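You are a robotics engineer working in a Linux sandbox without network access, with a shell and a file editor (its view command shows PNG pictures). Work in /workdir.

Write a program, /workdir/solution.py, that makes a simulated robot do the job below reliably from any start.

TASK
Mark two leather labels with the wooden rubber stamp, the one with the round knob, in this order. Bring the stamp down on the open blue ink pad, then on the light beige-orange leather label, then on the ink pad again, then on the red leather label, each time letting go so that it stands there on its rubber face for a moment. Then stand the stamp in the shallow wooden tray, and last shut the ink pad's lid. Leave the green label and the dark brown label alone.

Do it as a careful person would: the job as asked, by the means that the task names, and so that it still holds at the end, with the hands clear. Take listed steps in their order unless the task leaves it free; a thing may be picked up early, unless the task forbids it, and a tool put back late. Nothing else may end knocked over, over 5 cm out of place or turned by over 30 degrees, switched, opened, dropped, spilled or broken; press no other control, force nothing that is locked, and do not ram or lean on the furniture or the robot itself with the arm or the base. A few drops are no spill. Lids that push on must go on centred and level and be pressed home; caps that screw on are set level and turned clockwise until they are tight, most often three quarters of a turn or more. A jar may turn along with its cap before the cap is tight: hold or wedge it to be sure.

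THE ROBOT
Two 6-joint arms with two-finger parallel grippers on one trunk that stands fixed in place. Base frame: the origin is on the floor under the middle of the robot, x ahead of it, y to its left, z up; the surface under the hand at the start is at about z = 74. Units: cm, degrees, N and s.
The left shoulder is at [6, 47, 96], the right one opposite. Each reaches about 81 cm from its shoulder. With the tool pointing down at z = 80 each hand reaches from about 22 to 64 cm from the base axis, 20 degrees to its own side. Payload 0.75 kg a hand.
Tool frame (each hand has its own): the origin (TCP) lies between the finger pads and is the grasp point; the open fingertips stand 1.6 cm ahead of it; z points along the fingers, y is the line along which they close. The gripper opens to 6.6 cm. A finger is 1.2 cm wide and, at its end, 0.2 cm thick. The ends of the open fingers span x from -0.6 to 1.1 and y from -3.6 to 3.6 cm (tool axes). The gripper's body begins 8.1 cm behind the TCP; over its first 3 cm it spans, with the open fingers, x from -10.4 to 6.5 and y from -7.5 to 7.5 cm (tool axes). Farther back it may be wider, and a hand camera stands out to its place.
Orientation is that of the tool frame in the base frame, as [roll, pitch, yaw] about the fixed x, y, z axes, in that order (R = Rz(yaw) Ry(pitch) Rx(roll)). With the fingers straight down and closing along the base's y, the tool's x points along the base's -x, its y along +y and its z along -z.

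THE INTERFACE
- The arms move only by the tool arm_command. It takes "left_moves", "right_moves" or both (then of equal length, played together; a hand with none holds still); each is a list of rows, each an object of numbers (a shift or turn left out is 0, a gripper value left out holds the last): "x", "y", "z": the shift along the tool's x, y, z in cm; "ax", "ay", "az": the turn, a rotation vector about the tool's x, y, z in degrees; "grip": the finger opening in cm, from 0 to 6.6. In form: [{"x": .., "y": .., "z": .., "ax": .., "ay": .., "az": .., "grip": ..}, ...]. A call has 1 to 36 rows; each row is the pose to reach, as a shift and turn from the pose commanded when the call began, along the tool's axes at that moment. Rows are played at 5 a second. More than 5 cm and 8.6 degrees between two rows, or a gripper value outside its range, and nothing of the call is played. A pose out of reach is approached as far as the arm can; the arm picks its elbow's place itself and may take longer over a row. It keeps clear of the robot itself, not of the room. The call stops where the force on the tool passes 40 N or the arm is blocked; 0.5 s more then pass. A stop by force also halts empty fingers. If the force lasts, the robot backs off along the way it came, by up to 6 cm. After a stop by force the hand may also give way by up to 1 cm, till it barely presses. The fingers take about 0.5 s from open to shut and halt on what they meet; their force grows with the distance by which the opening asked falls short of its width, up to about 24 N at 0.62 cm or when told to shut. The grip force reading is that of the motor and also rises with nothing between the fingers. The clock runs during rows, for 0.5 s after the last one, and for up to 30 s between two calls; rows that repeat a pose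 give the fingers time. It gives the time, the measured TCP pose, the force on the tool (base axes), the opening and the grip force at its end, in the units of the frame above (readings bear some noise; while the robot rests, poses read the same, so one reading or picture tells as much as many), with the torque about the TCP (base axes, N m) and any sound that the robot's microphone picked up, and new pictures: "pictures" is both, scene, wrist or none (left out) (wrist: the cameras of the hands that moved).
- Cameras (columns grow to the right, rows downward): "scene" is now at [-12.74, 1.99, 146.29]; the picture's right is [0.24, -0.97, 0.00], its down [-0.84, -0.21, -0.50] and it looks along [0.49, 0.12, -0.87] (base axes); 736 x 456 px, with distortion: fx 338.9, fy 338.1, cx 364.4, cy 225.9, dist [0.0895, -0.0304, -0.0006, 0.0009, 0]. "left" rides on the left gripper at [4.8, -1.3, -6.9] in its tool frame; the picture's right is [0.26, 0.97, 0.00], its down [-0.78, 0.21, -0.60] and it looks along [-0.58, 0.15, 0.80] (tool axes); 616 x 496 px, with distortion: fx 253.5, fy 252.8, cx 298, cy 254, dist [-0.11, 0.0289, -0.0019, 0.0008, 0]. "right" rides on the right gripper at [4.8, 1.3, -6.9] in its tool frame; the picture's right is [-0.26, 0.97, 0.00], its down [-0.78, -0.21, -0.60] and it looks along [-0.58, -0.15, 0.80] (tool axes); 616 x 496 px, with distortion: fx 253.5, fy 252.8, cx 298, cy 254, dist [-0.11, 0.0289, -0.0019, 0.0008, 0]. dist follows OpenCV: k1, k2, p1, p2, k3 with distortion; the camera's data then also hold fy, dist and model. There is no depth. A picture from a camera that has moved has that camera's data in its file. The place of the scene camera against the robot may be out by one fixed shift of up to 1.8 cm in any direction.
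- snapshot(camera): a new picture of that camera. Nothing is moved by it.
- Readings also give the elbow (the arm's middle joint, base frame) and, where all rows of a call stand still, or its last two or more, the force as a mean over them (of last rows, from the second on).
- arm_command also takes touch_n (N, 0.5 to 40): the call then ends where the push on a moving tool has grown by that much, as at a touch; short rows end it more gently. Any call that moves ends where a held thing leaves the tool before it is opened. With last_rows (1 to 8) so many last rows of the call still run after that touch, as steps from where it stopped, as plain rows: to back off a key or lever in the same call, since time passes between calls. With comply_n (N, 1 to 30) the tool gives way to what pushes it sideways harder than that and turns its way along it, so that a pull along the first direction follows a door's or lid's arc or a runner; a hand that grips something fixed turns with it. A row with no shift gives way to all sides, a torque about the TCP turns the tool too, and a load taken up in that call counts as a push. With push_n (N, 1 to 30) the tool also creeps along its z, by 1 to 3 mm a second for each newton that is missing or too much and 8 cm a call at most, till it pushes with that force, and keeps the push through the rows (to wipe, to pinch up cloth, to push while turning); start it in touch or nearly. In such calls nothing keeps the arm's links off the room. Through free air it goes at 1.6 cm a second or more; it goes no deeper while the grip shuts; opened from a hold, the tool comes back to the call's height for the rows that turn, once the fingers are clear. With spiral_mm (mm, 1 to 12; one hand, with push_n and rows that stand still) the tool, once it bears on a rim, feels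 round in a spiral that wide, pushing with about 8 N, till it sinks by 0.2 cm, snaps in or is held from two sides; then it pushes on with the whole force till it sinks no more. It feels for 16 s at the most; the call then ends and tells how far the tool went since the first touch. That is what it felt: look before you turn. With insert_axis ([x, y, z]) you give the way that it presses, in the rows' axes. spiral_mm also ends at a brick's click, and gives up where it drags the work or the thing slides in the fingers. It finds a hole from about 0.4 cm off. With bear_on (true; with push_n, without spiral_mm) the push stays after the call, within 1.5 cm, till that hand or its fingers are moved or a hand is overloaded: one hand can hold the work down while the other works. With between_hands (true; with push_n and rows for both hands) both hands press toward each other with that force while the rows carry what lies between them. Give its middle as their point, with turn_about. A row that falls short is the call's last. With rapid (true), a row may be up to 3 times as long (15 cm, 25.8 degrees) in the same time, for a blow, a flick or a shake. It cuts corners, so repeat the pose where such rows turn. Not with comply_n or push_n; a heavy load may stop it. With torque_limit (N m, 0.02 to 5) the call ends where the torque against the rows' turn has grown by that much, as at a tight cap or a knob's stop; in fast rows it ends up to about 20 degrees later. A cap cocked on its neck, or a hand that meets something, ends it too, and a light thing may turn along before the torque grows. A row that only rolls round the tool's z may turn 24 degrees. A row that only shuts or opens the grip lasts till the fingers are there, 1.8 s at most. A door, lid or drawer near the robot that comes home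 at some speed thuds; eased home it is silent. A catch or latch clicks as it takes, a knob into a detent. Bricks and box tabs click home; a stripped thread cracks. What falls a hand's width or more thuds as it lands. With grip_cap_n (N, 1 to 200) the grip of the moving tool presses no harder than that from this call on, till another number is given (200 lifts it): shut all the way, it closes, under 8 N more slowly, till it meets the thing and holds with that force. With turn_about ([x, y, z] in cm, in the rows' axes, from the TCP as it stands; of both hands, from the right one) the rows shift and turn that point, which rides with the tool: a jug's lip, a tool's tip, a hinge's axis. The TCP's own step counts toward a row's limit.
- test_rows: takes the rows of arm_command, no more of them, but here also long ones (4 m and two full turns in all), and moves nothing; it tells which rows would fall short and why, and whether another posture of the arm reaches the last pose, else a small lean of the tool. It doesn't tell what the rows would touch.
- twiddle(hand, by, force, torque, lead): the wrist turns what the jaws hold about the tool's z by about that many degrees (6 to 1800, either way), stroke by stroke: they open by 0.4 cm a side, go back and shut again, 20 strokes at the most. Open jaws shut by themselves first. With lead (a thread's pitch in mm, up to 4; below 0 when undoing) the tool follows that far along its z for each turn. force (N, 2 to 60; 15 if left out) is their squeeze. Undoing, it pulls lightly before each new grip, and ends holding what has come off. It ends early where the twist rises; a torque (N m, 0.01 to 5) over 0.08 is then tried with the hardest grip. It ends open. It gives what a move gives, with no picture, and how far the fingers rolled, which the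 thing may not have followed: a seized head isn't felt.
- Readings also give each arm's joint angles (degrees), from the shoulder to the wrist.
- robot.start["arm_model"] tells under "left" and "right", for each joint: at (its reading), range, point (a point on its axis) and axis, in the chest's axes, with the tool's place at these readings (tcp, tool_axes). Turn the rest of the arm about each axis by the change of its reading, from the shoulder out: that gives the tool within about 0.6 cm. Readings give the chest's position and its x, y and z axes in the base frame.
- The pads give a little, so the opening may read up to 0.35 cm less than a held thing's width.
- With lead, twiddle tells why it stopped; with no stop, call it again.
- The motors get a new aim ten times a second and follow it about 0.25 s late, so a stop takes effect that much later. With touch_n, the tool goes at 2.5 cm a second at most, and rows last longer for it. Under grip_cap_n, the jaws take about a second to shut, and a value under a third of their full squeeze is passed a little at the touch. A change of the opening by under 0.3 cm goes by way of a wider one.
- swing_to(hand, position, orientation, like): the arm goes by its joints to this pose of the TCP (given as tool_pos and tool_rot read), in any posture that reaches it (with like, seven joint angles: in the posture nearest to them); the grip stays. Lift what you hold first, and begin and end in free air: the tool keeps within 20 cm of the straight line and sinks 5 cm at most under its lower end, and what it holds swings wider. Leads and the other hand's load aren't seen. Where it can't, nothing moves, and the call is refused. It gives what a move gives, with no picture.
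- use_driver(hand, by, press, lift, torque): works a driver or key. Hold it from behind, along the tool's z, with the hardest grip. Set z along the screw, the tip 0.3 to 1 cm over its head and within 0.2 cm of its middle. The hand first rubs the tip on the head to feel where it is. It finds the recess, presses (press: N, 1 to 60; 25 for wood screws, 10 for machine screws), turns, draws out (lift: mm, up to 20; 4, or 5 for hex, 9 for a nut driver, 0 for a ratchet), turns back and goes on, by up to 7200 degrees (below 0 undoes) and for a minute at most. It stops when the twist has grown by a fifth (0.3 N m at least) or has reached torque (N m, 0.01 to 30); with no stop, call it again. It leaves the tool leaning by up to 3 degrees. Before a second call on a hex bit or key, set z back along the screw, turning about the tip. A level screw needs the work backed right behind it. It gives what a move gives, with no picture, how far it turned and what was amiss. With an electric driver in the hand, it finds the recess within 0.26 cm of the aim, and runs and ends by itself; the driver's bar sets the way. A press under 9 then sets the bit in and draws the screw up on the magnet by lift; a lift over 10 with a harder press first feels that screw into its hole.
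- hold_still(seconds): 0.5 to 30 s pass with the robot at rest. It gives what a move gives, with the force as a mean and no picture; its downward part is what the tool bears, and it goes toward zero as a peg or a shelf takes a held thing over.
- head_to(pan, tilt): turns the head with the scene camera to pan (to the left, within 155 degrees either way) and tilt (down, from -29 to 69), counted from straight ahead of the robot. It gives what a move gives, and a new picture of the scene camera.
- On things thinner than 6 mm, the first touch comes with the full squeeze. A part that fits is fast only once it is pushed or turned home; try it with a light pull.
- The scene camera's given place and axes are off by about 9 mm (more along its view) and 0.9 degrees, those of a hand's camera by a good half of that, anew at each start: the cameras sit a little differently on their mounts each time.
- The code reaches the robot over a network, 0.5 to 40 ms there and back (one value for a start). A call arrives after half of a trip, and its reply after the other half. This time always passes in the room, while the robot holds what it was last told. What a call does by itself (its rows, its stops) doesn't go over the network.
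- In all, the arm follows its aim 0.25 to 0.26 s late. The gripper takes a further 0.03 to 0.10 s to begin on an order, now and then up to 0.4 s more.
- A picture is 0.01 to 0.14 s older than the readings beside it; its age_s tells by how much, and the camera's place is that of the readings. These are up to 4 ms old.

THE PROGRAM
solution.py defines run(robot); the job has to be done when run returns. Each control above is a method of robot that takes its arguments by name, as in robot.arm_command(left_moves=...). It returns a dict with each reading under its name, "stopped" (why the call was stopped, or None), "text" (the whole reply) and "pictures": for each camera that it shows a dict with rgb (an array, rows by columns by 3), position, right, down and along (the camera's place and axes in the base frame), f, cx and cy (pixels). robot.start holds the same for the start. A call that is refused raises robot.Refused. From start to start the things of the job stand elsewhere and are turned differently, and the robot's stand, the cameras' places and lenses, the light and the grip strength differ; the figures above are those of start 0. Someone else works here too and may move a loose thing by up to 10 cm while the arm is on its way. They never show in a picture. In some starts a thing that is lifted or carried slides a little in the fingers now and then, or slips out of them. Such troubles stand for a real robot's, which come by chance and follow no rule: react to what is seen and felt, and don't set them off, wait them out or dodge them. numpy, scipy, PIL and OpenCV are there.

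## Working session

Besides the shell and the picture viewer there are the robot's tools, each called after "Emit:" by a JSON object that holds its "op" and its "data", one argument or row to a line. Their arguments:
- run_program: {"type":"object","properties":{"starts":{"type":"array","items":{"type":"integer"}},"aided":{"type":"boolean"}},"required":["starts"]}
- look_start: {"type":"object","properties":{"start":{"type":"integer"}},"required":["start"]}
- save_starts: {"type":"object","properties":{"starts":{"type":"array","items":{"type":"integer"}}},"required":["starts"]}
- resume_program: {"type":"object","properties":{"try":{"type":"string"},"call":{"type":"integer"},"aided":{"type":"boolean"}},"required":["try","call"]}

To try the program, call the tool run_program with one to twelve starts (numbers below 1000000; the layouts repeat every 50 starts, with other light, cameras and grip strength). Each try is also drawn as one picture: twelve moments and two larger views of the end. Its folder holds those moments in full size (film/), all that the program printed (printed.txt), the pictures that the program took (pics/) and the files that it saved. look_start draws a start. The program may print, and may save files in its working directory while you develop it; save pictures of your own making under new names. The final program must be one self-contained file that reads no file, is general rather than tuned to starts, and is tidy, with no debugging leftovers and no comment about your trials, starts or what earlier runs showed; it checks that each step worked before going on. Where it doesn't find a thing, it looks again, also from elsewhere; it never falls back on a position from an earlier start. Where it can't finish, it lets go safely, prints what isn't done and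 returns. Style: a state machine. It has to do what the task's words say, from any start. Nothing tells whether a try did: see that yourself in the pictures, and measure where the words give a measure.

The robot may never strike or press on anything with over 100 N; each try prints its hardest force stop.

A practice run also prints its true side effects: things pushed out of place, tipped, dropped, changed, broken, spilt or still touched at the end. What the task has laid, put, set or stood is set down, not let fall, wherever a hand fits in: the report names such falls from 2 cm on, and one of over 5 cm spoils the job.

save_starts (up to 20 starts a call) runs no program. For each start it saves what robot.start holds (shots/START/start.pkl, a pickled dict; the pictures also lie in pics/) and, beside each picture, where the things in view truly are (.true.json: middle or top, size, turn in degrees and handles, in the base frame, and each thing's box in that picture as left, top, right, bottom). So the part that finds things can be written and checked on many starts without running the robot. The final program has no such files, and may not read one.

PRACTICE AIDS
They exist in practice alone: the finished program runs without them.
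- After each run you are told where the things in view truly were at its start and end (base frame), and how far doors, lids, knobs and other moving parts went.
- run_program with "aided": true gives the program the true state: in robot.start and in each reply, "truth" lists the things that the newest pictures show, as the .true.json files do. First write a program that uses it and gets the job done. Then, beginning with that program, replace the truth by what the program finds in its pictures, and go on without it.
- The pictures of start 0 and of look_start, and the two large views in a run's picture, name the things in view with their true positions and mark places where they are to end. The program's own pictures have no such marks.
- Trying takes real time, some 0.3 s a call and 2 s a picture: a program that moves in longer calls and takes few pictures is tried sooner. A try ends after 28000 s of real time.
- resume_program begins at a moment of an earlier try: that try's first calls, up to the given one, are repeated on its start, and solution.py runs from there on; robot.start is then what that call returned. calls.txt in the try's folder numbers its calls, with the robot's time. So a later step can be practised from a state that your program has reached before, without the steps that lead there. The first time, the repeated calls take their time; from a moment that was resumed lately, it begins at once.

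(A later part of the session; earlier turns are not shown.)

```bash
cd /workdir && cat src/30_view.py src/40_match.py
```

```text
# ---------------------------------------------------------------------------
# Pictures
# ---------------------------------------------------------------------------

COLOURS = {  # middle hue, spread of the hue, least saturation
    "wood": (31.5, 7.0, 0.28), "brown": (18.5, 5.5, 0.28), "red": (3.0, 8.0, 0.38),
    "green": (110.0, 40.0, 0.13), "blue": (226.0, 22.0, 0.2),
}


def sample(image, pixels, outside=0.0):
    """The image's values at pixels (rows x columns x 2), interpolated."""
    return cv2.remap(image, pixels.astype(np.float32), None, cv2.INTER_LINEAR,
                     borderMode=cv2.BORDER_CONSTANT, borderValue=outside)


def camera_pose(picture):
    axes = np.array([picture["right"], picture["down"], picture["along"]]).T
    return make_pose(picture["position"], Rotation.from_matrix(axes).as_matrix())


class View:
    """One picture: its lens, its pose, and where it shows which colour."""

    def __init__(self, picture):
        self.pose = camera_pose(picture)
        self.focal = np.array([picture["f"], picture.get("fy", picture["f"])])
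        self.centre = np.array([picture["cx"], picture["cy"]])
        self.distortion = picture.get("dist", np.zeros(5))
        rgb = np.asarray(picture["rgb"], np.float32)
        self.size = np.array(rgb.shape[1::-1])
        self.image = rgb / self._table_white(rgb)
        self.colours = self._colour_maps()

    def _table_white(self, rgb):
        pixels = self.project(grid(range(22, 64), range(-40, 50), [TABLE_Z]))
        pixels = pixels[self.shows(pixels)]
        values = sample(rgb, pixels[None])[0] if len(pixels) > 200 else rgb[::4, ::4].reshape(-1, 3)
        level = values.min(axis=1)
        bright = values[level >= 0.75 * np.percentile(level, 95)]
        unclipped = bright[bright.max(axis=1) < 252]
        cast = np.median(unclipped if len(unclipped) > 20 else bright, axis=0) + 1
        return (cast / cast.mean() * (np.median(bright) + 1)).astype(np.float32)

    def _colour_maps(self):
        smooth = cv2.GaussianBlur(self.image, (0, 0), 0.7)
        hue, saturation, value = cv2.split(cv2.cvtColor(smooth, cv2.COLOR_RGB2HSV))
        chroma = saturation * value
        maps = {name: (ramp(np.abs(wrap(hue - middle)), 1.2 * spread, 0.8 * spread)
                       * ramp(saturation, least - 0.04, least + 0.04) * ramp(chroma, 0.035, 0.065))
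                for name, (middle, spread, least) in COLOURS.items()}
        maps["black"] = ramp(value, 0.44, 0.36) * ramp(chroma, 0.065, 0.035)
        maps["white"] = ramp(value, 0.5, 0.6) * ramp(saturation, 0.16, 0.12)
        return maps

    def rays(self, points):
        """Where points lie in the picture of an ideal lens of unit focal length."""
        local = (points - origin(self.pose)) @ self.pose[:3, :3]
        return local[..., :2] / np.maximum(local[..., 2:], 0.05)

    def project(self, points):
        k1, k2, p1, p2 = self.distortion[:4]
        rays = self.rays(points)
        x, y = rays[..., 0], rays[..., 1]
        r2 = np.minimum(x * x + y * y, 3.5)
        gain = 1 + k1 * r2 + k2 * r2 * r2 + np.clip(2 * (p1 * y + p2 * x), -0.1, 0.1)
        return np.stack([x * gain + p2 * r2, y * gain + p1 * r2], -1) * self.focal + self.centre

    def shows(self, pixels, margin=4):
        return np.all((pixels >= margin) & (pixels < self.size - margin), axis=-1)

    def colour_at(self, colour, points):
        return sample(self.colours[colour], self.project(points)[None])[0]

    def scale(self, point):
        """Pixels per cm at a point."""
        return self.focal[0] / max((point - origin(self.pose)) @ self.pose[:3, 2], 3.0)

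    def outline(self, shape, pose, count):
        """About count points along a shape's silhouette, their pixels and their outward normals."""
        hulls = []
        for part in shape.parts:
            rays = self.rays(apply(pose, part))
            order = cv2.convexHull(rays.astype(np.float32), returnPoints=False)[:, 0]
            sides = np.roll(rays[order], -1, axis=0) - rays[order]
            lengths = norm(sides, axis=1) + 1e-9
            hulls.append((part[order], rays[order], sides[:, ::-1] * [1, -1] / lengths[:, None], lengths))
        spacing = sum(hull[3].sum() for hull in hulls) / count
        points, tangents = [], []
        for hull in hulls:
            corners, _, outward, lengths = hull
            marks = np.interp(np.arange(spacing / 2, lengths.sum() - 1e-9, spacing),
                              np.r_[0, np.cumsum(lengths)], np.arange(len(lengths) + 1))
            side = marks.astype(int)
            along = corners[(side + 1) % len(corners)] - corners[side]
            spots = corners[side] + along * (marks - side)[:, None]
            rays = self.rays(apply(pose, spots)) + np.multiply.outer([0, 4 / self.focal[0]], outward[side])
            free = shape.telling(spots)
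            for other in hulls:
                if other is not hull:
                    beyond = rays @ other[2].T - np.sum(other[1] * other[2], axis=1)
                    free &= np.all(beyond.max(axis=2) > 0.25 * spacing, axis=0)
            points.append(spots[free])
            tangents.append(along[free])
        points, tangents = np.vstack(points), np.vstack(tangents)
        pixels = self.project(apply(pose, points))
        step = self.project(apply(pose, points + 0.01 * tangents)) - pixels
        return points, pixels, step[:, ::-1] * [1, -1] / (norm(step, axis=1, keepdims=True) + 1e-12)

    def in_sight(self, points, others):
        """Which points lie in the picture and behind none of the other (shape, pose) pairs."""
        clear = self.shows(self.project(points))
        for shape, pose in others:
            clear &= ~shape.hides(pose, origin(self.pose), points)
        return clear

    def edges(self, colour, pixels, normals, reach, faint=False):
        """For each outline point, how far out the colour's edge lies, and whether there is one.

        A faint edge is one in the shading, against a ground that may be of the same colour.
        """
        steps = np.arange(-reach - 5, reach + 3.1, 0.5)
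        lines = pixels[:, None] + normals[:, None] * steps[:, None]
        shade = sample(self.image, lines)
        own = sample(self.colours[colour], lines)
        blocked = np.maximum(0 if faint else own, sample(self.colours["black"], lines, outside=1.0))
        middle = np.arange(10, len(steps) - 6)
        slope = np.zeros(own.shape)
        slope[:, 1:-1] = norm(shade[:, 2:] - shade[:, :-2], axis=2)
        slope = cv2.GaussianBlur(slope, (5, 1), 1.0)
        inner = np.max([own[:, middle - k] for k in (3, 6, 10)], axis=0)
        outer = 1 - np.mean([blocked[:, middle + k] for k in (4, 6)], axis=0)
        peak = (slope[:, middle] >= slope[:, middle - 1]) & (slope[:, middle] > slope[:, middle + 1])
        quality = slope[:, middle] * peak * (inner > 0.5) * (outer > 0.5)
        best = np.argmax(quality * (1 - 0.5 * (steps[middle] / reach) ** 2), axis=1)
        rows = np.arange(len(pixels))
        before, top, after = (slope[rows, middle[best] + k] for k in (-1, 0, 1))
        fine = np.clip(0.25 * (after - before) / (2 * top - before - after + 1e-9), -0.5, 0.5)
        return steps[middle[best]] + fine, quality[rows, best] > (0.025 if faint else 0.04)


# ---------------------------------------------------------------------------
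# Fitting shapes to a picture
# ---------------------------------------------------------------------------

# Of the outline, the share `visible` is in sight, and of that the share `support` lies on an edge.
Match = namedtuple("Match", "pose covariance visible support")

TILE = 6.0
TILES = grid(np.arange(19, 68, TILE), np.arange(-45, 46, TILE), [0])


def sweep(view, shape, pose, shifts):
    """Of a pose's shifted copies, the one whose outline best encloses the colour, and its score."""
    points, _, normals = view.outline(shape, pose, 40 + 10 * len(shape.parts))
    pixels = view.project(apply(pose, points) + shifts[:, None])
    step = normals * max(1.5, 0.8 * shape.grain * view.scale(origin(pose)))
    colour = view.colours[shape.colour]
    scores = np.mean(sample(colour, pixels - step) * (1 - sample(colour, pixels + step, 1.0)), axis=1)
    return scores.max(), shifted(pose, shifts[scores.argmax()])


def fit(view, shape, start, freedom, others=(), faint=False):
    """Pull a shape's outline onto the picture's edges; freedom is how far its pose may give."""
    pose, change, stiffness = start, np.zeros(6), np.diag(np.power(freedom, -2.0))
    scale = view.scale(apply(start, shape.middle))
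    stages = [0.8, 0.5, 0.3, 0.2, 0.15] if faint else [2.0, 1.4, 1.0, 0.6, 0.3, 0.15]
    for reach in np.maximum(np.array(stages) * shape.grain * scale, 2.5):
        points, pixels, normals = view.outline(shape, pose, 100 + 30 * len(shape.parts))
        offsets, found = view.edges(shape.colour, pixels, normals, reach, faint)
        visible = view.in_sight(apply(pose, points), others)
        visible &= found | (sample(view.colours["black"], (pixels + 3 * normals)[None])[0] < 0.5)
        found &= visible
        if found.sum() < 15:
            return Match(start, None, visible.mean(), 0.0)
        points, normals, edge = points[found], normals[found], (pixels + normals * offsets[:, None])[found]
        noise = reach / 3
        for _ in range(3):
            spots = apply(pose, points)
            pixels = view.project(spots)
            misses = np.sum((edge - pixels) * normals, axis=1)
            gains = np.sum((view.project(spots + 1e-3 * np.eye(3)[:, None]) - pixels) * normals, axis=2).T / 1e-3
            jacobian = np.c_[gains, np.radians(np.cross(spots - origin(pose), gains))]
            weighted = jacobian.T / (noise ** 2 + misses ** 2)
            information = weighted @ jacobian + stiffness
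            change = change + np.linalg.solve(information, weighted @ misses - stiffness @ change)
            pose = nudged(start, change)
    support = np.sum(np.abs(misses) < 0.6 + 0.06 * scale) / visible.sum()
    return Match(pose, inv(information), visible.mean(), support)


def merit(match):
    return match.support * match.visible ** 0.3


def seek(view, shape, tiles, stances, freedom, others):
    """The best match on some tiles of the table, for a thing that rests in one of the stances."""
    shifts = grid(around(TILE / 2, shape.grain), around(TILE / 2, shape.grain), [0])
    height = apply(stances[0], shape.middle)[2]
    candidates = []
    for tile in tiles:
        if view.colour_at(shape.colour, tile + 1.5 * shifts + height * UP).mean() > 0.03:
            swept = [sweep(view, shape, shifted(stance, tile), shifts) for stance in stances]
            candidates += sorted(swept, key=lambda pair: -pair[0])[:2]
    candidates.sort(key=lambda pair: -pair[0])
    matches = [fit(view, shape, pose, freedom, others) for score, pose in candidates[:10] if score > 0.25]
    return max(matches, key=merit, default=Match(None, None, 0.0, 0.0))
```

```bash
cd /workdir && cat src/50_arm.py src/60_world.py
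```

```text
# ---------------------------------------------------------------------------
# The arms
# ---------------------------------------------------------------------------

class Link:
    """The robot's controls and its newest readings."""

    def __init__(self, robot):
        self.robot, self.readings = robot, robot.start

    def call(self, control, **arguments):
        try:
            reply = getattr(self.robot, control)(**arguments)
        except self.robot.Refused as refusal:
            raise Setback(f"{control} was refused: {refusal}") from refusal
        self.readings = {**self.readings, **reply}
        return reply


def overreach(joints):
    """By how much postures lie beyond the range in which the arm works well."""
    _, rise, bend, roll, pitch, spin = np.moveaxis(joints, -1, 0)
    return np.max([rise - 72, 22 - bend, bend - 155, np.abs(roll) - 78, np.abs(roll) - 2.5 * np.abs(pitch),
                   12 - np.abs(pitch), np.abs(pitch - 10) - 105, np.abs(spin) - 160], axis=0)


def strain(joints, slack=0.0):
    """A cost that grows as postures get awkward, and is infinite for those out of range."""
    _, _, bend, roll, pitch, spin = np.moveaxis(joints, -1, 0)
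    cost = (2 * ramp(bend, 55, 15) ** 2 + 1.5 * ramp(np.abs(pitch), 35, 5) ** 2
            + (roll / 60) ** 2 + (spin / 110) ** 2)
    excess = overreach(joints)
    return np.where(excess > slack, np.inf, cost + np.maximum(excess, 0))


class Arm:
    """One arm. Its poses are the true ones, as far as the cameras have shown its errors."""

    FRICTION = np.array([0.18, 1.05, 0.48, 0.08, 0.3, 0.15])
    SAG = np.array([0.0, 0.4, 0.0, 0.0, 0.2, 0.0])
    ROWS_A_CALL = 22

    def __init__(self, link, side):
        self.link, self.side = link, side
        self.outward = 1 if side == "left" else -1
        model = link.readings["arm_model"][side]
        points = np.add(model["point"], link.readings["chest position"])
        self.shoulder = points[1]
        self.lengths = [norm(points[3] - points[1]), norm(points[5] - points[3]),
                        norm(np.subtract(model["tcp"], model["point"][5]))]
        sense = np.sign(model["axis"][0][2])
        self.senses = np.array([sense, 1, 1, sense, 1, sense])
        self.zeros = (lean(points[3] - points[1]) - model["at"][1]) * np.array([0, 1, -1, 0, 0, 0])
        self.lag_rising, self.lag_falling = self.SAG - self.FRICTION, self.SAG + self.FRICTION
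        self.error = np.zeros(6)
        self.commanded = self.reading

    @property
    def reading(self):
        rotation = Rotation.from_euler("xyz", self.link.readings[self.side + "_tool_rot"], degrees=True)
        return make_pose(self.link.readings[self.side + "_tool_pos"], rotation.as_matrix())

    @property
    def pose(self):
        return self.corrected(self.reading, self.error)

    @property
    def opening(self):
        return self.link.readings[self.side + "_gripper_width"]

    @property
    def shape(self):
        return hand_shape(round(self.opening, 1))

    @property
    def joints(self):
        """The joint angles, made finer by the reading of the tool's position."""
        joints = np.delete(self.link.readings[self.side + "_joint angles"], 2) * self.senses + self.zeros
        gains = self._jacobian(joints)[:3]
        miss = origin(self.reading) - origin(self._chain(joints))
        return joints + gains.T @ np.linalg.solve(gains @ gains.T + 0.01 * np.eye(3), miss)

    def corrected(self, reading, error):
        """A read pose plus an error, which is given in axes that swivel with the arm."""
        axes = rot_z(bearing(origin(reading) - self.shoulder))
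        return nudged(reading, np.concatenate([axes @ error[:3], axes @ error[3:]], axis=-1))

    def _chain(self, joints):
        swivel, rise, bend, roll, pitch, spin = np.moveaxis(joints, -1, 0)
        upper = rot_z(swivel) @ rot_y(rise)
        fore = upper @ rot_y(bend)
        tool = fore @ rot_z(roll) @ rot_y(pitch) @ rot_z(spin)
        reach = sum(link[..., 2] * length for link, length in zip((upper, fore, tool), self.lengths))
        return make_pose(self.shoulder + reach, tool)

    def _jacobian(self, joints):
        return difference(self._chain(joints + 0.01 * np.eye(6)), self._chain(joints)).T / 0.01

    def forward(self, joints):
        return self.corrected(self._chain(joints), self.error)

    def solve(self, poses):
        """Joint angles for tool poses; where one is too far, those of the stretched arm."""
        poses = self.corrected(poses, -self.error)
        upper, fore, hand = self.lengths
        wrist = origin(poses) - hand * poses[..., :3, 2] - self.shoulder
        span = np.clip(norm(wrist, axis=-1), 5, upper + fore - 0.01)
        bend = np.degrees(np.arccos((span ** 2 - upper ** 2 - fore ** 2) / (2 * upper * fore)))
        rise = lean(wrist) - np.degrees(np.arccos((span ** 2 + upper ** 2 - fore ** 2) / (2 * upper * span)))
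        rest = rot_y(-rise - bend) @ rot_z(-bearing(wrist)) @ poses[..., :3, :3]
        roll = wrap(bearing(rest[..., 2]), 180)
        rest = rot_z(-roll) @ rest
        pitch = bearing(rest[..., [2, 0], 2])
        spin = bearing((rot_y(-pitch) @ rest)[..., 0])
        return np.stack([bearing(wrist), rise, bend, roll, pitch, spin], axis=-1)

    def solve_near(self, pose, joints):
        """Joint angles for a pose, found from nearby ones without swinging the forearm round."""
        pose, first = self.corrected(pose, -self.error), joints
        weights = np.repeat([0.05, 1.0], 3) ** -2.0
        damping = np.array([100, 100, 100, 12, 100, 100]) ** -2.0
        for _ in range(10):
            jacobian = self._jacobian(joints)
            pull = jacobian.T @ (weights * difference(pose, self._chain(joints))) - damping * (joints - first)
            step = np.linalg.solve(jacobian.T * weights @ jacobian + np.diag(damping), pull)
            joints = joints + step / max(1, np.abs(step).max() / 15)
            joints[2] = max(joints[2], 8)
        return joints

    def between(self, first, last, stride):
        """Postures on the straight way between two, for rows of at most stride."""
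        travel = distance(self._chain(first), self._chain(last)) / stride
        rows = int(np.ceil(max(1, travel, np.abs(last - first).max() / (2 + 2 * stride))))
        return list(np.linspace(first, last, rows + 1)[1:])

    def _play(self, poses, **grip):
        steps = []
        for before, pose in zip([self.commanded, *poses], poses):
            change = difference(pose, before)
            count = int(max(norm(change[:3]) / 4.6, norm(change[3:]) / 7.5)) + 1
            steps += [nudged(before, change * (k + 1) / count) for k in range(count)]
        for first in range(0, len(steps), self.ROWS_A_CALL):
            batch = np.array(steps[first:first + self.ROWS_A_CALL])
            rows = [dict(zip(("x", "y", "z", "ax", "ay", "az"), row), **grip)
                    for row in difference(inv(self.commanded) @ batch, np.eye(4)).tolist()]
            reply = self.link.call("arm_command", **{self.side + "_moves": rows})
            if reply["stopped"] or "out of reach" in reply["text"]:
                self.commanded = self.reading
                raise Setback(f"the {self.side} arm stopped: {reply['stopped'] or 'out of reach'}")
            self.commanded = batch[-1]

    def _aim(self, joints, ways):
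        """The pose to command so that joints which move these ways come to rest at the angles."""
        return self._chain(joints - (self.lag_rising * (1 + ways) + self.lag_falling * (1 - ways)) / 2)

    def follow(self, path, in_touch=False):
        """Go through postures, leading the joints by their lag, which is learnt in free air."""
        ways = np.clip(np.diff([self.joints, *path], axis=0) / 0.05, -1, 1)
        self._play(self._aim(np.array(path), ways))
        if not in_touch:
            miss = np.clip(self.joints - path[-1], -0.6, 0.6) * (np.abs(ways[-1]) == 1)
            self.lag_rising = self.lag_rising + miss * (0.5 + 0.25 * ways[-1])
            self.lag_falling = self.lag_falling + miss * (0.5 - 0.25 * ways[-1])

    def glide(self, pose, stride=1.0, in_touch=False):
        """Go a short way."""
        joints = self.joints
        self.follow(self.between(joints, self.solve_near(pose, joints), stride), in_touch)

    def settle(self, pose):
        """Go a short way, and make up for what is missing."""
        for _ in range(3):
            self.glide(pose)
            if distance(self.pose, pose) < 0.2:
                break

    def relax(self):
        """Stop pushing, and stay put."""
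        self._play([self._aim(self.joints, 0)])

    def grip(self, opening):
        self.relax()
        self._play([self.commanded] * 3, grip=opening)

    def lower(self, pose, most=1.6):
        """Go down to a pose and on, till something bears the hand."""
        self.glide(shifted(pose, 0.25 * UP), stride=0.4, in_touch=True)
        for depth in np.arange(0.1, most, 0.3):
            before = origin(self.pose)[2]
            aim = shifted(pose, -depth * UP)
            self.glide(aim, in_touch=True)
            height = origin(self.pose)[2]
            if before - height < 0.12 and height - origin(aim)[2] > 0.25:
                return
        raise Setback("nothing bore the stamp where it should have")


# ---------------------------------------------------------------------------
# Where things are
# ---------------------------------------------------------------------------

CAMERAS = ("scene", *SIDES)
LANDMARKS = tuple(name for name in SHAPES if name != "stamp")
BYSTANDERS = ("green label", "brown label")


class Filter:
    """A Kalman filter over named blocks of numbers."""

    GATE = 30.0

    def __init__(self, sizes):
        ends = np.cumsum(list(sizes.values()))
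        self.index = {name: np.arange(end - size, end) for (name, size), end in zip(sizes.items(), ends)}
        self.state, self.covariance = np.zeros(ends[-1]), np.eye(ends[-1])

    def value(self, name):
        return self.state[self.index[name]]

    def spread(self, name):
        return np.sqrt(np.diag(self.covariance)[self.index[name]])

    def reset(self, name, value, spread):
        index = self.index[name]
        self.state[index] = value
        self.covariance[index] = self.covariance[:, index] = 0
        self.loosen(name, spread)

    def loosen(self, name, spread):
        self.covariance[self.index[name], self.index[name]] += np.square(spread)

    def update(self, names, miss, noise):
        """Take in a measurement, given as its miss for the named values, unless it is too surprising."""
        index = np.concatenate([self.index[name] for name in names])
        state = self.state
        for _ in range(3):
            error = miss(state[index])
            slope = np.array([error - miss(state[index] + step) for step in 1e-3 * np.eye(len(index))]).T / 1e-3
            surprise = error + slope @ (state - self.state)[index]
            expected = slope @ self.covariance[np.ix_(index, index)] @ slope.T + noise
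            gain = self.covariance[:, index] @ slope.T @ inv(expected)
            state = self.state + gain @ surprise
        if surprise @ inv(expected) @ surprise > self.GATE:
            return False
        self.state, self.covariance = state, self.covariance - gain @ expected @ gain.T
        return True


def stances(period, rest=np.eye(4)):
    """A way of resting on the table, turned to every side."""
    return make_pose(TABLE_Z * UP, rot_z(np.arange(0, period, 15))) @ rest


class World:
    """The things' poses and the cameras' errors, kept up to date from pictures."""

    FIT_NOISE = np.diag(np.repeat([0.08, 0.7], 3) ** 2)
    STAMP_RESTS = ((180, np.eye(4)), (360, make_pose([0, 3.9, 1.57], rot_x(90))),
                   (360, make_pose([-3.8, 0, 3.4], rot_y(107))))

    def __init__(self, link, arms):
        self.link, self.arms = link, arms
        self.filter = Filter({**dict.fromkeys(CAMERAS, 6), **dict.fromkeys(LANDMARKS, 3)})
        for camera in CAMERAS:
            self.filter.reset(camera, 0, np.repeat([1.3, 1.0] if camera == "scene" else [0.5, 3.0], 3))
        self.known = set()
        self.lid_angle = LID_OPEN
        self.holder = None
        self.stamp = None  # its pose: in the holder's tool axes if there is a holder, else in base axes
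        self.mount_errors, self.mounts, self.last_places, self.views = {}, {}, {}, {}

    def shape(self, name):
        return pad_shape(self.lid_angle) if name == "pad" else SHAPES[name]

    def pose(self, name):
        if name == "stamp":
            return self.holder.pose @ self.stamp if self.holder else self.stamp
        return self._on_table(self.filter.value(name))

    def things(self, *but):
        return [(self.shape(name), self.pose(name)) for name in SHAPES if name in self.known and name not in but]

    def hand_stamp_to(self, holder):
        pose = self.pose("stamp")
        self.holder, self.stamp = holder, inv(holder.pose) @ pose if holder else pose

    def look(self, camera, wanted=()):
        """Take a picture, follow the known things in it, seek lost and wanted ones, and name those seen."""
        view = self.views[camera] = View(self.link.call("snapshot", camera=camera)["pictures"][camera])
        place = self._place_camera(camera, view)
        seen, lost = set(), set(wanted)
        for name in (*LANDMARKS, *LANDMARKS, "stamp"):  # twice, as each sighting steadies the camera
            if name in self.known - seen and self._may_judge(camera, name):
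                match = self._track(camera, name, self.shape(name))
                if match.visible > 0.3 and match.support > 0.6:
                    self._accept(camera, place, name, match)
                    seen.add(name)
                elif match.visible > 0.7 and name not in BYSTANDERS:
                    lost.add(name)
        for name in SHAPES:
            if name in lost - seen and self._may_judge(camera, name):
                match = self._seek(camera, name)
                if match.visible > 0.6 and merit(match) > (0.62 if name == "pad" else 0.8):
                    self.known.discard(name)
                    self._accept(camera, place, name, match)
                    seen.add(name)
        for arm in self.arms.values():
            arm.error = self.filter.value(arm.side)
        return seen

    def measure_lid(self, camera):
        """Find the lid's angle in a new picture, and tell whether that worked."""
        self.look(camera)
        merits = {angle: merit(self._track(camera, "pad", pad_shape(angle)))
                  for angle in (0, 7, 15, *range(25, LID_OPEN + 1, 10))}
        best = max(merits, key=merits.get)
        if merits[best] > 0.6:
            self.lid_angle = best
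        return merits[best] > 0.6

    @staticmethod
    def _on_table(place):
        return make_pose([place[0], place[1], TABLE_Z], rot_z(place[2]))

    def _may_judge(self, camera, name):
        return name != "stamp" or self.holder is None or self.holder.side == camera

    def _place_camera(self, camera, view):
        """Correct a view's pose, and return how that pose depends on the camera's error."""
        given, arm = view.pose, self.arms.get(camera)
        before = self.last_places.get(camera, given)
        self.last_places[camera] = given
        travel = min(distance(given, before) + 0.3 * angle_between(given, before), 40)
        self.filter.loosen(camera, np.repeat([0.008, 0.02], 3) * (3 + travel))
        if arm and camera not in self.mount_errors and arm.opening > OPEN - 0.1:
            self._measure_mount(arm, view)
        reading = arm.reading if arm else given
        mount = self.mounts[camera] = shifted(inv(reading) @ given, self.mount_errors.get(camera, np.zeros(3)))

        def place(error):
            return (arm.corrected(reading, error) if arm else nudged(reading, error)) @ mount

        view.pose = place(self.filter.value(camera))
        return place

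    def _measure_mount(self, arm, view):
        """The fingertips show how far a hand's camera sits from its given place."""
        shifts = grid(around(1.0, 0.1), around(1.0, 0.1), [0]) @ view.pose[:3, :3].T
        _, start = sweep(view, FINGERTIPS, arm.reading, shifts)
        match = fit(view, FINGERTIPS, start, np.repeat([0.8, 0.2], 3))
        if match.visible > 0.6 and match.support > 0.7:
            self.mount_errors[arm.side] = -origin(inv(arm.reading) @ match.pose)

    def _freedom(self, camera, shift, tilt, turn):
        return np.hypot(1.5 * self.filter.spread(camera), [2.0, 2.0, shift, tilt, tilt, turn])

    def _track(self, camera, name, shape):
        view, pose = self.views[camera], self.pose(name)
        if name == "stamp" and self.holder:
            self.holder.error = self.filter.value(camera)
            pose = self.pose(name)
        others = self.things(name)
        points = view.outline(shape, pose, 60)[0]
        if not len(points) or view.in_sight(apply(pose, points), others).mean() < 0.3:
            return Match(pose, None, 0.0, 0.0)
        spread = self.filter.spread(camera)
        reach = min(1.0 + norm(spread[:3]) + 1.5 * np.radians(norm(spread[3:])) * distance(pose, view.pose), 7.0)
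        across = around(reach, 0.7 * shape.grain)
        score, start = sweep(view, shape, pose, grid(across, across, [0]) @ view.pose[:3, :3].T)
        freedom = self._freedom(camera, 1.5, 5.0, 8.0)
        return max((fit(view, shape, first, freedom, others) for first in (pose, start)), key=merit)

    def _seek(self, camera, name):
        view, shape, others = self.views[camera], self.shape(name), self.things(name)
        tiles = TILES
        if name in self.known:
            tiles = TILES[norm((TILES - origin(self.pose(name)))[:, :2], axis=1) < 16]
        if name != "stamp":
            period = 360 if name == "pad" else 180
            return seek(view, shape, tiles, stances(period), self._freedom(camera, 0.3, 0.5, 15), others)
        freedom = self._freedom(camera, 1.0, 1.0 if camera == "scene" else 8.0, 15)
        if self.holder:
            tool = self.holder.pose
            shifts = grid(around(2.0, 0.3), [0], around(2.0, 0.3)) @ tool[:3, :3].T
            swings = tool @ make_pose(rotation=rot_y(around(60, 10))) @ self.stamp
            swept = sorted((sweep(view, shape, pose, shifts) for pose in swings), key=lambda pair: -pair[0])
            return max((fit(view, shape, pose, freedom, others) for _, pose in swept[:4]), key=merit)
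        return max((seek(view, shape, tiles, stances(*rest), freedom, others) for rest in self.STAMP_RESTS), key=merit)

    def _accept(self, camera, place, name, match):
        view = self.views[camera]
        if name == "stamp":
            self.stamp = inv(self.holder.pose) @ match.pose if self.holder else match.pose
        else:
            def miss(values):
                return difference(match.pose, view.pose @ inv(place(values[:6])) @ self._on_table(values[6:]))

            sighting = (camera, name), miss, 9 * match.covariance + self.FIT_NOISE
            if name not in self.known or not self.filter.update(*sighting):
                self.filter.reset(name, [*origin(match.pose)[:2], bearing(match.pose[:, 0])], [5, 5, 20])
                self.filter.update(*sighting)
            view.pose = place(self.filter.value(camera))
        self.known.add(name)
```

```bash
cd /workdir && cat src/70_plan.py src/80_job.py
```

```text
# ---------------------------------------------------------------------------
# Planning
# ---------------------------------------------------------------------------

# seat: where the stamp's foot belongs; play: how far from there it may go; room: the area that the
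# foot must keep to; skew: the angle from which it looks askew; near: how close counts as on it.
Station = namedtuple("Station", "seat play room skew near")
ON_LABEL = Station([0, 0, 0.33], (0, 0), (9.0, 9.0), 7, 0.9)
STATIONS = {
    "pad": Station([0, -0.1, 1.3], (1.0, 0), (4.6, 3.6), 20, 2.0),
    "tray": Station([0, 0, 0.45], (2.6, 1.8), (6.0, 3.5), 70, 3.8),
    "beige label": ON_LABEL,
    "red label": ON_LABEL,
}
AJAR = 5.0
HOVER = 3.0
TILTS = (0, 10, 20, 30, 38, 45, 52, 58)
DIRECTIONS = tool_rotation(*grid(range(0, 360, 6), range(0, 181, 6)).T)[:, :, 2].T.astype(np.float32)


def extents(things, sense=1):
    """How far each convex part of (shape, pose) pairs extends in every direction."""
    return np.array([(sense * apply(pose, part).astype(np.float32) @ DIRECTIONS).max(axis=0)
                     for shape, pose in things for part in shape.parts])


def gap(things, obstacles):
    """The least distance between things and obstacles, which are given by their extents."""
    return -float((extents(things, -1)[:, None] + obstacles).min(axis=2).max())


def crowding(clearance):
    return np.inf if clearance < 0.5 else 3 * ramp(clearance, 2.0, 0.5) ** 2


def backed_off(tool):
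    return shifted(tool, 1.5 * UP - 5.0 * tool[..., :3, 2])


def cheapest(costs, surcharge):
    """The index with the least cost plus surcharge, which is slow to work out, and that sum."""
    best, least = None, np.inf
    for flat in np.argsort(costs, axis=None):
        index = np.unravel_index(flat, costs.shape)
        if costs[index] >= least - 0.1:
            break
        total = costs[index] + surcharge(*index)
        if total < least:
            best, least = index, total
    return best, least


class Planner:
    """Chooses one arm's postures and routes among the things as they now stand."""

    def __init__(self, world, arm):
        self.world, self.arm = world, arm
        self.fixtures = extents([(ROBOT_BASE, np.eye(4))] + [
            (world.shape(name), world.pose(name)) for name in ("pad", "tray") if name in world.known])
        self._crowdings = {}

    def _crowding(self, tool, stamp):
        """The cost of a hand's nearness to things as it takes or leaves the stamp."""
        key = (tool.round(2) + 0.0).tobytes()
        if key not in self._crowdings:
            hand = hand_shape(AJAR)
            floor = min(apply(tool, part)[:, 2].min() for part in hand.parts[2:]) - TABLE_Z - 1.0
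            self._crowdings[key] = crowding(min(floor, gap([(hand, tool), (hand, backed_off(tool))], self.fixtures)))
        if np.isinf(self._crowdings[key]):
            return np.inf
        return self._crowdings[key] + min(crowding(gap([(SHAPES["stamp"], shifted(stamp, HOVER * UP))],
                                                       self.fixtures)), 10)

    def seats(self, name):
        """Poses for the stamp in a station's axes, and what speaks against each."""
        station = STATIONS[name]
        options = grid(around(station.play[0], 1.3), around(station.play[1], 1.0), range(0, 360, 5))
        spans = np.abs(rot_z(options[:, 2])[:, :2, :2]) @ [3.1, 1.6]
        options = options[np.all(np.abs(options[:, :2]) + spans <= station.room, axis=1)]
        askew = np.abs(wrap(options[:, 2], 180)) / station.skew
        costs = np.minimum(askew, askew ** 2) + (norm(options[:, :2], axis=1) / 1.4) ** 2
        return make_pose(options * [1, 1, 0] + station.seat, rot_z(options[:, 2])), costs

    def grasps(self):
        """Poses for the tool in the stamp's axes, and what speaks against each."""
        stamp = self.world.pose("stamp")
        if lean(stamp[:3, 2]) < 30:
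            headings, tilts = grid(range(0, 360, 5), TILTS).T
            return make_pose(KNOB, tool_rotation(headings, tilts)), ((tilts - 8) / 35) ** 2
        headings, tilts = grid(bearing(stamp[2, :3]) + np.array([0, 180]), around(60, 5)).T
        grasps = make_pose(KNOB, tool_rotation(headings, tilts)) @ make_pose([0, 0, -0.4])
        return grasps, np.where(lean(-(stamp @ grasps)[:, :3, 2]) < 60, (tilts / 60) ** 2, np.inf)

    def transfer(self, name):
        """The best grasp for taking the stamp to a station, and its cost."""
        stamp = self.world.pose("stamp")
        grasps, grasp_costs = self.grasps()
        grasp_costs = grasp_costs + strain(self.arm.solve(stamp @ grasps))
        grasp_costs += [self._crowding(stamp @ grasp, stamp) if np.isfinite(cost) else 0
                        for grasp, cost in zip(grasps, grasp_costs)]
        grasps, grasp_costs = grasps[np.isfinite(grasp_costs)], grasp_costs[np.isfinite(grasp_costs)]
        if not len(grasps):
            return None, np.inf
        seats, seat_costs = self.seats(name)
        seats = self.world.pose(name) @ seats
        tools = seats[:, None] @ grasps
        costs = seat_costs[:, None] + grasp_costs + strain(self.arm.solve(tools))
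        best, cost = cheapest(costs, lambda seat, grasp: self._crowding(tools[seat, grasp], seats[seat]))
        return best and grasps[best[1]], cost

    def placement(self, name):
        """The best seat on a station for the stamp as it is now held, in the station's axes."""
        seats, costs = self.seats(name)
        stamps = self.world.pose(name) @ seats
        tools = stamps @ inv(self.world.stamp)
        best, _ = cheapest(costs + strain(self.arm.solve(tools), slack=7),
                           lambda index: self._crowding(tools[index], stamps[index]))
        return best and seats[best]

    def load(self, tool):
        """The hand and what it holds, with the tool at a pose."""
        held = [(SHAPES["stamp"], tool @ self.world.stamp)] if self.world.holder is self.arm else []
        return [(self.arm.shape, tool), *held]

    def lookout(self, name, tool):
        """A tool pose near the given one from which neither hand nor stamp hides a thing."""
        view = copy(self.world.views[self.arm.side])
        shifts = grid(around(9, 3), around(9, 3), [HOVER + 1, HOVER + 4, HOVER + 8])
        tools = shifted(tool, shifts)
        costs = (0.15 * norm(shifts, axis=1) + 0.08 * distance(tools, self.arm.pose)
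                 + 0.3 * strain(self.arm.solve(tools), slack=7))
        shape, pose = self.world.shape(name), self.world.pose(name)

        def surcharge(index):
            view.pose = tools[index] @ self.world.mounts[self.arm.side]
            load = self.load(tools[index])
            points = apply(pose, view.outline(shape, pose, 60)[0])
            hidden = 1 - view.in_sight(points, load + self.world.things(name, "stamp")).mean()
            return (8 if STATIONS[name] is ON_LABEL else 3) * hidden + crowding(gap(load, self.fixtures) - 0.7)

        best, _ = cheapest(costs, surcharge)
        return tools[best] if best else shifted(tool, HOVER * UP)

    def route(self, goal):
        """Postures that lead to the goal's, on the lowest way that is clear."""
        arm, world = self.arm, self.world
        others = [(other.shape, other.pose) for other in world.arms.values() if other is not arm]
        if world.holder is not arm and "stamp" in world.known:
            others.append((SHAPES["stamp"], world.pose("stamp")))
        obstacles = np.vstack([self.fixtures, extents([(CLUTTER, np.eye(4)), *others])])
        ends = np.array([arm.joints, goal])
        tools = arm.forward(ends)
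        end_gaps = np.array([gap(self.load(tool), obstacles) for tool in tools])
        routes = []
        for level in origin(tools)[:, 2].max() + np.array([-np.inf, 0, 2.5, 5, 7.5, 10, 13, 17]):
            raised = [arm.solve_near(shifted(tool, (level - origin(tool)[2]) * UP), joints)
                      for tool, joints in zip(tools, ends) if level > origin(tool)[2] + 0.5]
            stops = [ends[0], *raised, goal]
            path = [joints for leg in zip(stops, stops[1:]) for joints in arm.between(*leg, 2.2)]
            spare = min(gap(self.load(tool), obstacles) - min(2.0, *(end_gaps - 0.4 + 0.1 * distance(tools, tool)))
                        for tool in arm.forward(np.array(path)))
            if spare >= 0:
                return path
            routes.append((spare, path))
        spare, path = max(routes, key=lambda route: route[0])
        if spare < -1.0:
            raise Setback(f"the {arm.side} arm has no clear way")
        return path

    def lid_stroke(self):
        """Tool poses that push the lid over along its arc with shut fingers, and their cost."""
        world = self.world
        angles = np.arange(world.lid_angle + 22, 25 if world.lid_angle > 50 else -6, -5.5)
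        spokes = rot_x(-angles) @ -LEFTWARD
        slopes = rot_x(-np.minimum(angles, 90))
        arc = HINGE + LID_LENGTH * spokes + slopes @ [0, 2.1, 1.0]
        places, headings, tilts = grid([0, -3.5, 3.5], range(0, 360, 10), TILTS[:6]).T
        tips = make_pose(arc + places[:, None, None] * AHEAD, tool_rotation(headings, tilts)[:, None])
        strokes = world.pose("pad") @ tips @ make_pose([-0.3, 0, -1.5])
        costs = strain(self.arm.solve(strokes)).max(axis=1) + (tilts / 25) ** 2 + np.abs(places)
        hand, rest = hand_shape(0.0), extents([(ROBOT_BASE, np.eye(4)), *world.things("pad")])

        def surcharge(index):
            stroke = strokes[index]
            return (crowding(gap([(hand, stroke[0]), (hand, shifted(stroke[0], HOVER * UP))], self.fixtures))
                    + crowding(gap([(hand, tool) for tool in stroke[::4]], rest)))

        best, cost = cheapest(costs, surcharge)
        return best and strokes[best], cost


# ---------------------------------------------------------------------------
# The job
# ---------------------------------------------------------------------------

STEPS = ("pad", "beige label", "pad", "red label", "tray")


class State(Enum):
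    PREPARE = auto()
    SURVEY = auto()
    APPROACH = auto()
    GRASP = auto()
    CARRY = auto()
    SET_DOWN = auto()
    LET_STAND = auto()
    SHUT_LID = auto()
    CHECK_END = auto()
    RECOVER = auto()
    GIVE_UP = auto()
    DONE = auto()


class Job:
    """The state machine. Each state has a method of its name, which returns the next state."""

    MOST_SETBACKS = 14
    MOST_STATES = 160

    def __init__(self, robot):
        self.link = Link(robot)
        self.arms = {side: Arm(self.link, side) for side in SIDES}
        self.world = World(self.link, self.arms)
        self.step = 0
        self.arm = self.arms["right"]
        self.grasp_pose = self.seat = None

    def run(self):
        state, setbacks = State.PREPARE, 0
        for count in itertools.count():
            try:
                state = getattr(self, state.name.lower())()
            except Setback as setback:
                print(f"{state.name}: {setback}")
                state, setbacks = State.RECOVER, setbacks + 1
            if state is State.DONE:
                return
            if setbacks > self.MOST_SETBACKS or count > self.MOST_STATES:
                state = State.GIVE_UP

    # States

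    def prepare(self):
        """Look over the table with all cameras, and take the hands aside."""
        self.link.call("head_to", pan=3, tilt=50)
        for arm in self.arms.values():
            if arm.opening < OPEN - 0.1:
                arm.grip(OPEN)
        for camera in CAMERAS:
            self.world.look(camera, set(SHAPES) - self.world.known)
        self._park(*self.arms.values())
        self.world.look("scene", set(SHAPES) - self.world.known)
        return State.SURVEY

    def survey(self):
        """Find what is needed and not known, from one viewpoint after another."""
        needed = {"pad", "stamp", *STEPS[self.step:]}
        viewpoints = self._viewpoints()
        while missing := needed - self.world.known:
            camera = next(viewpoints, None)
            if camera is None:
                print("Not found:", ", ".join(sorted(missing)))
                return State.GIVE_UP
            self.world.look(camera, missing)
        if self.step == len(STEPS):
            return State.SHUT_LID
        return State.CARRY if self.world.holder else State.APPROACH

    def approach(self):
        """Choose hand and grasp for the next step, and bring the hand before the knob."""
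        world, station = self.world, STEPS[self.step]
        self.arm, self.grasp_pose = self._best_arm(lambda planner: planner.transfer(station))
        if self.grasp_pose is None:
            raise Setback(f"no hand can take the stamp to the {station}")
        self._clear_the_way(AJAR)
        planned = world.pose("stamp")
        self._travel(self.arm, backed_off(planned @ self.grasp_pose))
        if not self._sees("stamp"):
            return State.SURVEY
        return State.APPROACH if has_moved(planned, world.pose("stamp")) else State.GRASP

    def grasp(self):
        """Centre the fingers on the knob, shut them, and lift."""
        world, arm = self.world, self.arm
        for _ in range(3):
            planned = world.pose("stamp")
            arm.settle(planned @ self.grasp_pose)
            if not self._sees("stamp") or has_moved(planned, world.pose("stamp")):
                raise Setback("the knob is not between the fingers")
            if distance(arm.pose, world.pose("stamp") @ self.grasp_pose) < 0.3:
                break
        arm.grip(0.0)
        if not 2.2 < arm.opening < 3.5:
            raise Setback("the fingers missed the knob")
        world.hand_stamp_to(arm)
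        arm.glide(shifted(arm.pose, (HOVER + 0.5) * UP))
        self._check_hold()
        return State.CARRY

    def carry(self):
        """Take the stamp close to its station, and look at both."""
        world, arm, station = self.world, self.arm, STEPS[self.step]
        planned = self._choose_seat()
        self._travel(arm, Planner(world, arm).lookout(station, planned))
        if station not in self._check_hold(station):
            world.known.discard(station)
            return State.SURVEY
        return State.CARRY if has_moved(planned, self._seated_tool()) else State.SET_DOWN

    def set_down(self):
        """Hold the stamp level over its seat, and lower it till it bears."""
        arm = self.arm
        planned = self._choose_seat()
        self._travel(arm, shifted(planned, HOVER * UP))
        arm.settle(shifted(planned, 1.2 * UP))
        for _ in range(3):
            self._check_hold()
            planned, earlier = self._seated_tool(), planned
            if has_moved(planned, earlier):
                arm.glide(shifted(arm.pose, HOVER * UP))
                return State.CARRY
            arm.settle(shifted(planned, 0.8 * UP))
            if distance(planned, earlier) < 0.4:
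                break
        arm.lower(planned)
        arm.relax()
        self._check_hold()
        if not self._stamp_on(STEPS[self.step], 0.7):
            raise Setback("the stamp came down off its seat")
        return State.LET_STAND

    def let_stand(self):
        """Let go, draw back, and see that the stamp stands where it should."""
        arm, station = self.arm, STEPS[self.step]
        self._let_go(arm)
        self.link.call("hold_still", seconds=1.0)
        if not self._sees("stamp") or not self._stamp_on(station):
            raise Setback(f"the stamp does not stand on the {station}")
        print(f"The stamp stood on the {station}.")
        self.step += 1
        return State.SURVEY

    def shut_lid(self):
        """Push the lid over from behind."""
        world = self.world
        self.arm, stroke = self._best_arm(Planner.lid_stroke)
        if stroke is None:
            raise Setback("no hand can get behind the lid")
        arm, planned = self.arm, world.pose("pad")
        self._clear_the_way(AJAR)
        self._travel(arm, shifted(stroke[len(stroke) // 2], 7 * UP))
        if not self._sees("pad") or has_moved(planned, world.pose("pad")):
            return State.SURVEY
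        stroke = world.pose("pad") @ inv(planned) @ stroke
        arm.grip(0.0)
        self._travel(arm, shifted(stroke[0], 6 * UP))
        arm.settle(stroke[0])
        path = itertools.accumulate(stroke[1:], lambda joints, tool: arm.solve_near(tool, joints), initial=arm.joints)
        arm.follow(list(path)[1:], in_touch=True)
        world.lid_angle = 0
        arm.glide(shifted(backed_off(arm.pose), 4 * UP), stride=2.0)
        arm.grip(AJAR)
        return State.CHECK_END

    def check_end(self):
        """See that the lid is shut and the stamp still in the tray, with the hands clear."""
        world = self.world
        measured = world.measure_lid(self.arm.side)
        if measured and world.lid_angle > 0:
            return State.SHUT_LID
        self._park(*self.arms.values())
        print("The job is done.")
        return State.DONE

    def recover(self):
        """Get the working hand free and find out what became of the stamp."""
        world, arm = self.world, self.arm
        self.link.call("hold_still", seconds=1.0)
        if world.holder and arm.opening > 1.0:
            arm.glide(shifted(arm.pose, 2 * UP))
            return State.SURVEY
        if world.holder:
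            world.hand_stamp_to(None)
        arm.grip(AJAR)
        arm.glide(backed_off(arm.pose))
        self._sees("stamp")
        if self.step < len(STEPS) and "label" in STEPS[self.step] and not self._stamp_on("pad"):
            self.step -= 1
        return State.SURVEY

    def give_up(self):
        """Let go safely, and tell what is left to do."""
        print("Not done:", ", ".join([f"stamp on the {name}" for name in STEPS[self.step:]] + ["lid shut"]))
        return State.DONE

    # What the states share

    def _travel(self, arm, tool):
        arm.follow(Planner(self.world, arm).route(arm.solve(tool)))

    def _park(self, *arms):
        for arm in arms:
            rest = make_pose([33, 46 * arm.outward, 98], tool_rotation(-50 * arm.outward, 0))
            if distance(arm.pose, rest) > 4:
                self._travel(arm, rest)

    def _clear_the_way(self, opening):
        self._park(*(arm for arm in self.arms.values() if arm is not self.arm))
        if abs(self.arm.opening - opening) > 0.3:
            self.arm.grip(opening)

    def _viewpoints(self):
        """Bring one camera after another into place, and name it."""
        yield "scene"
        free = [arm for arm in self.arms.values() if arm is not self.world.holder]
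        self._park(*free)
        yield "scene"
        for place, heading in (([42, 24, 100], 0), ([48, 8, 100], -40), ([34, 12, 100], -90)):
            for arm in free:
                self._travel(arm, make_pose(np.multiply(place, [1, arm.outward, 1]),
                                            tool_rotation(heading * arm.outward, 5)))
                yield arm.side
                self._park(arm)

    def _best_arm(self, plan):
        plans = {arm: plan(Planner(self.world, arm)) for arm in self.arms.values()}
        arm = min(plans, key=lambda arm: plans[arm][1] + 0.5 * (arm is not self.arm))
        return arm, plans[arm][0]

    def _sees(self, name):
        """Look for a thing with the working hand; if it isn't seen, its place is forgotten."""
        if name not in self.world.look(self.arm.side, {name}):
            self.world.known.discard(name)
        return name in self.world.known

    def _check_hold(self, *wanted):
        """See how the stamp sits in the fingers, and name the things seen."""
        if self.arm.opening < 1.0:
            raise Setback("the stamp has left the fingers")
        return self.world.look(self.arm.side, {"stamp", *wanted})

    def _choose_seat(self):
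        self.seat = Planner(self.world, self.arm).placement(STEPS[self.step])
        if self.seat is None:
            raise Setback(f"the {STEPS[self.step]} is out of reach")
        return self._seated_tool()

    def _seated_tool(self):
        return self.world.pose(STEPS[self.step]) @ self.seat @ inv(self.world.stamp)

    def _stamp_on(self, name, strictness=1.0):
        if "stamp" not in self.world.known:
            return False
        stamp, station = inv(self.world.pose(name)) @ self.world.pose("stamp"), STATIONS[name]
        offset = origin(stamp) - station.seat
        return norm(offset[:2]) < station.near - 0.9 * (1 - strictness) and abs(offset[2]) < 0.7 and lean(stamp[:3, 2]) < 8

    def _let_go(self, arm):
        self.world.hand_stamp_to(None)
        arm.grip(AJAR)
        arm.glide(backed_off(arm.pose))


def has_moved(before, after):
    return distance(before, after) > 1.5 or angle_between(before, after) > 12


def run(robot):
    Job(robot).run()
```

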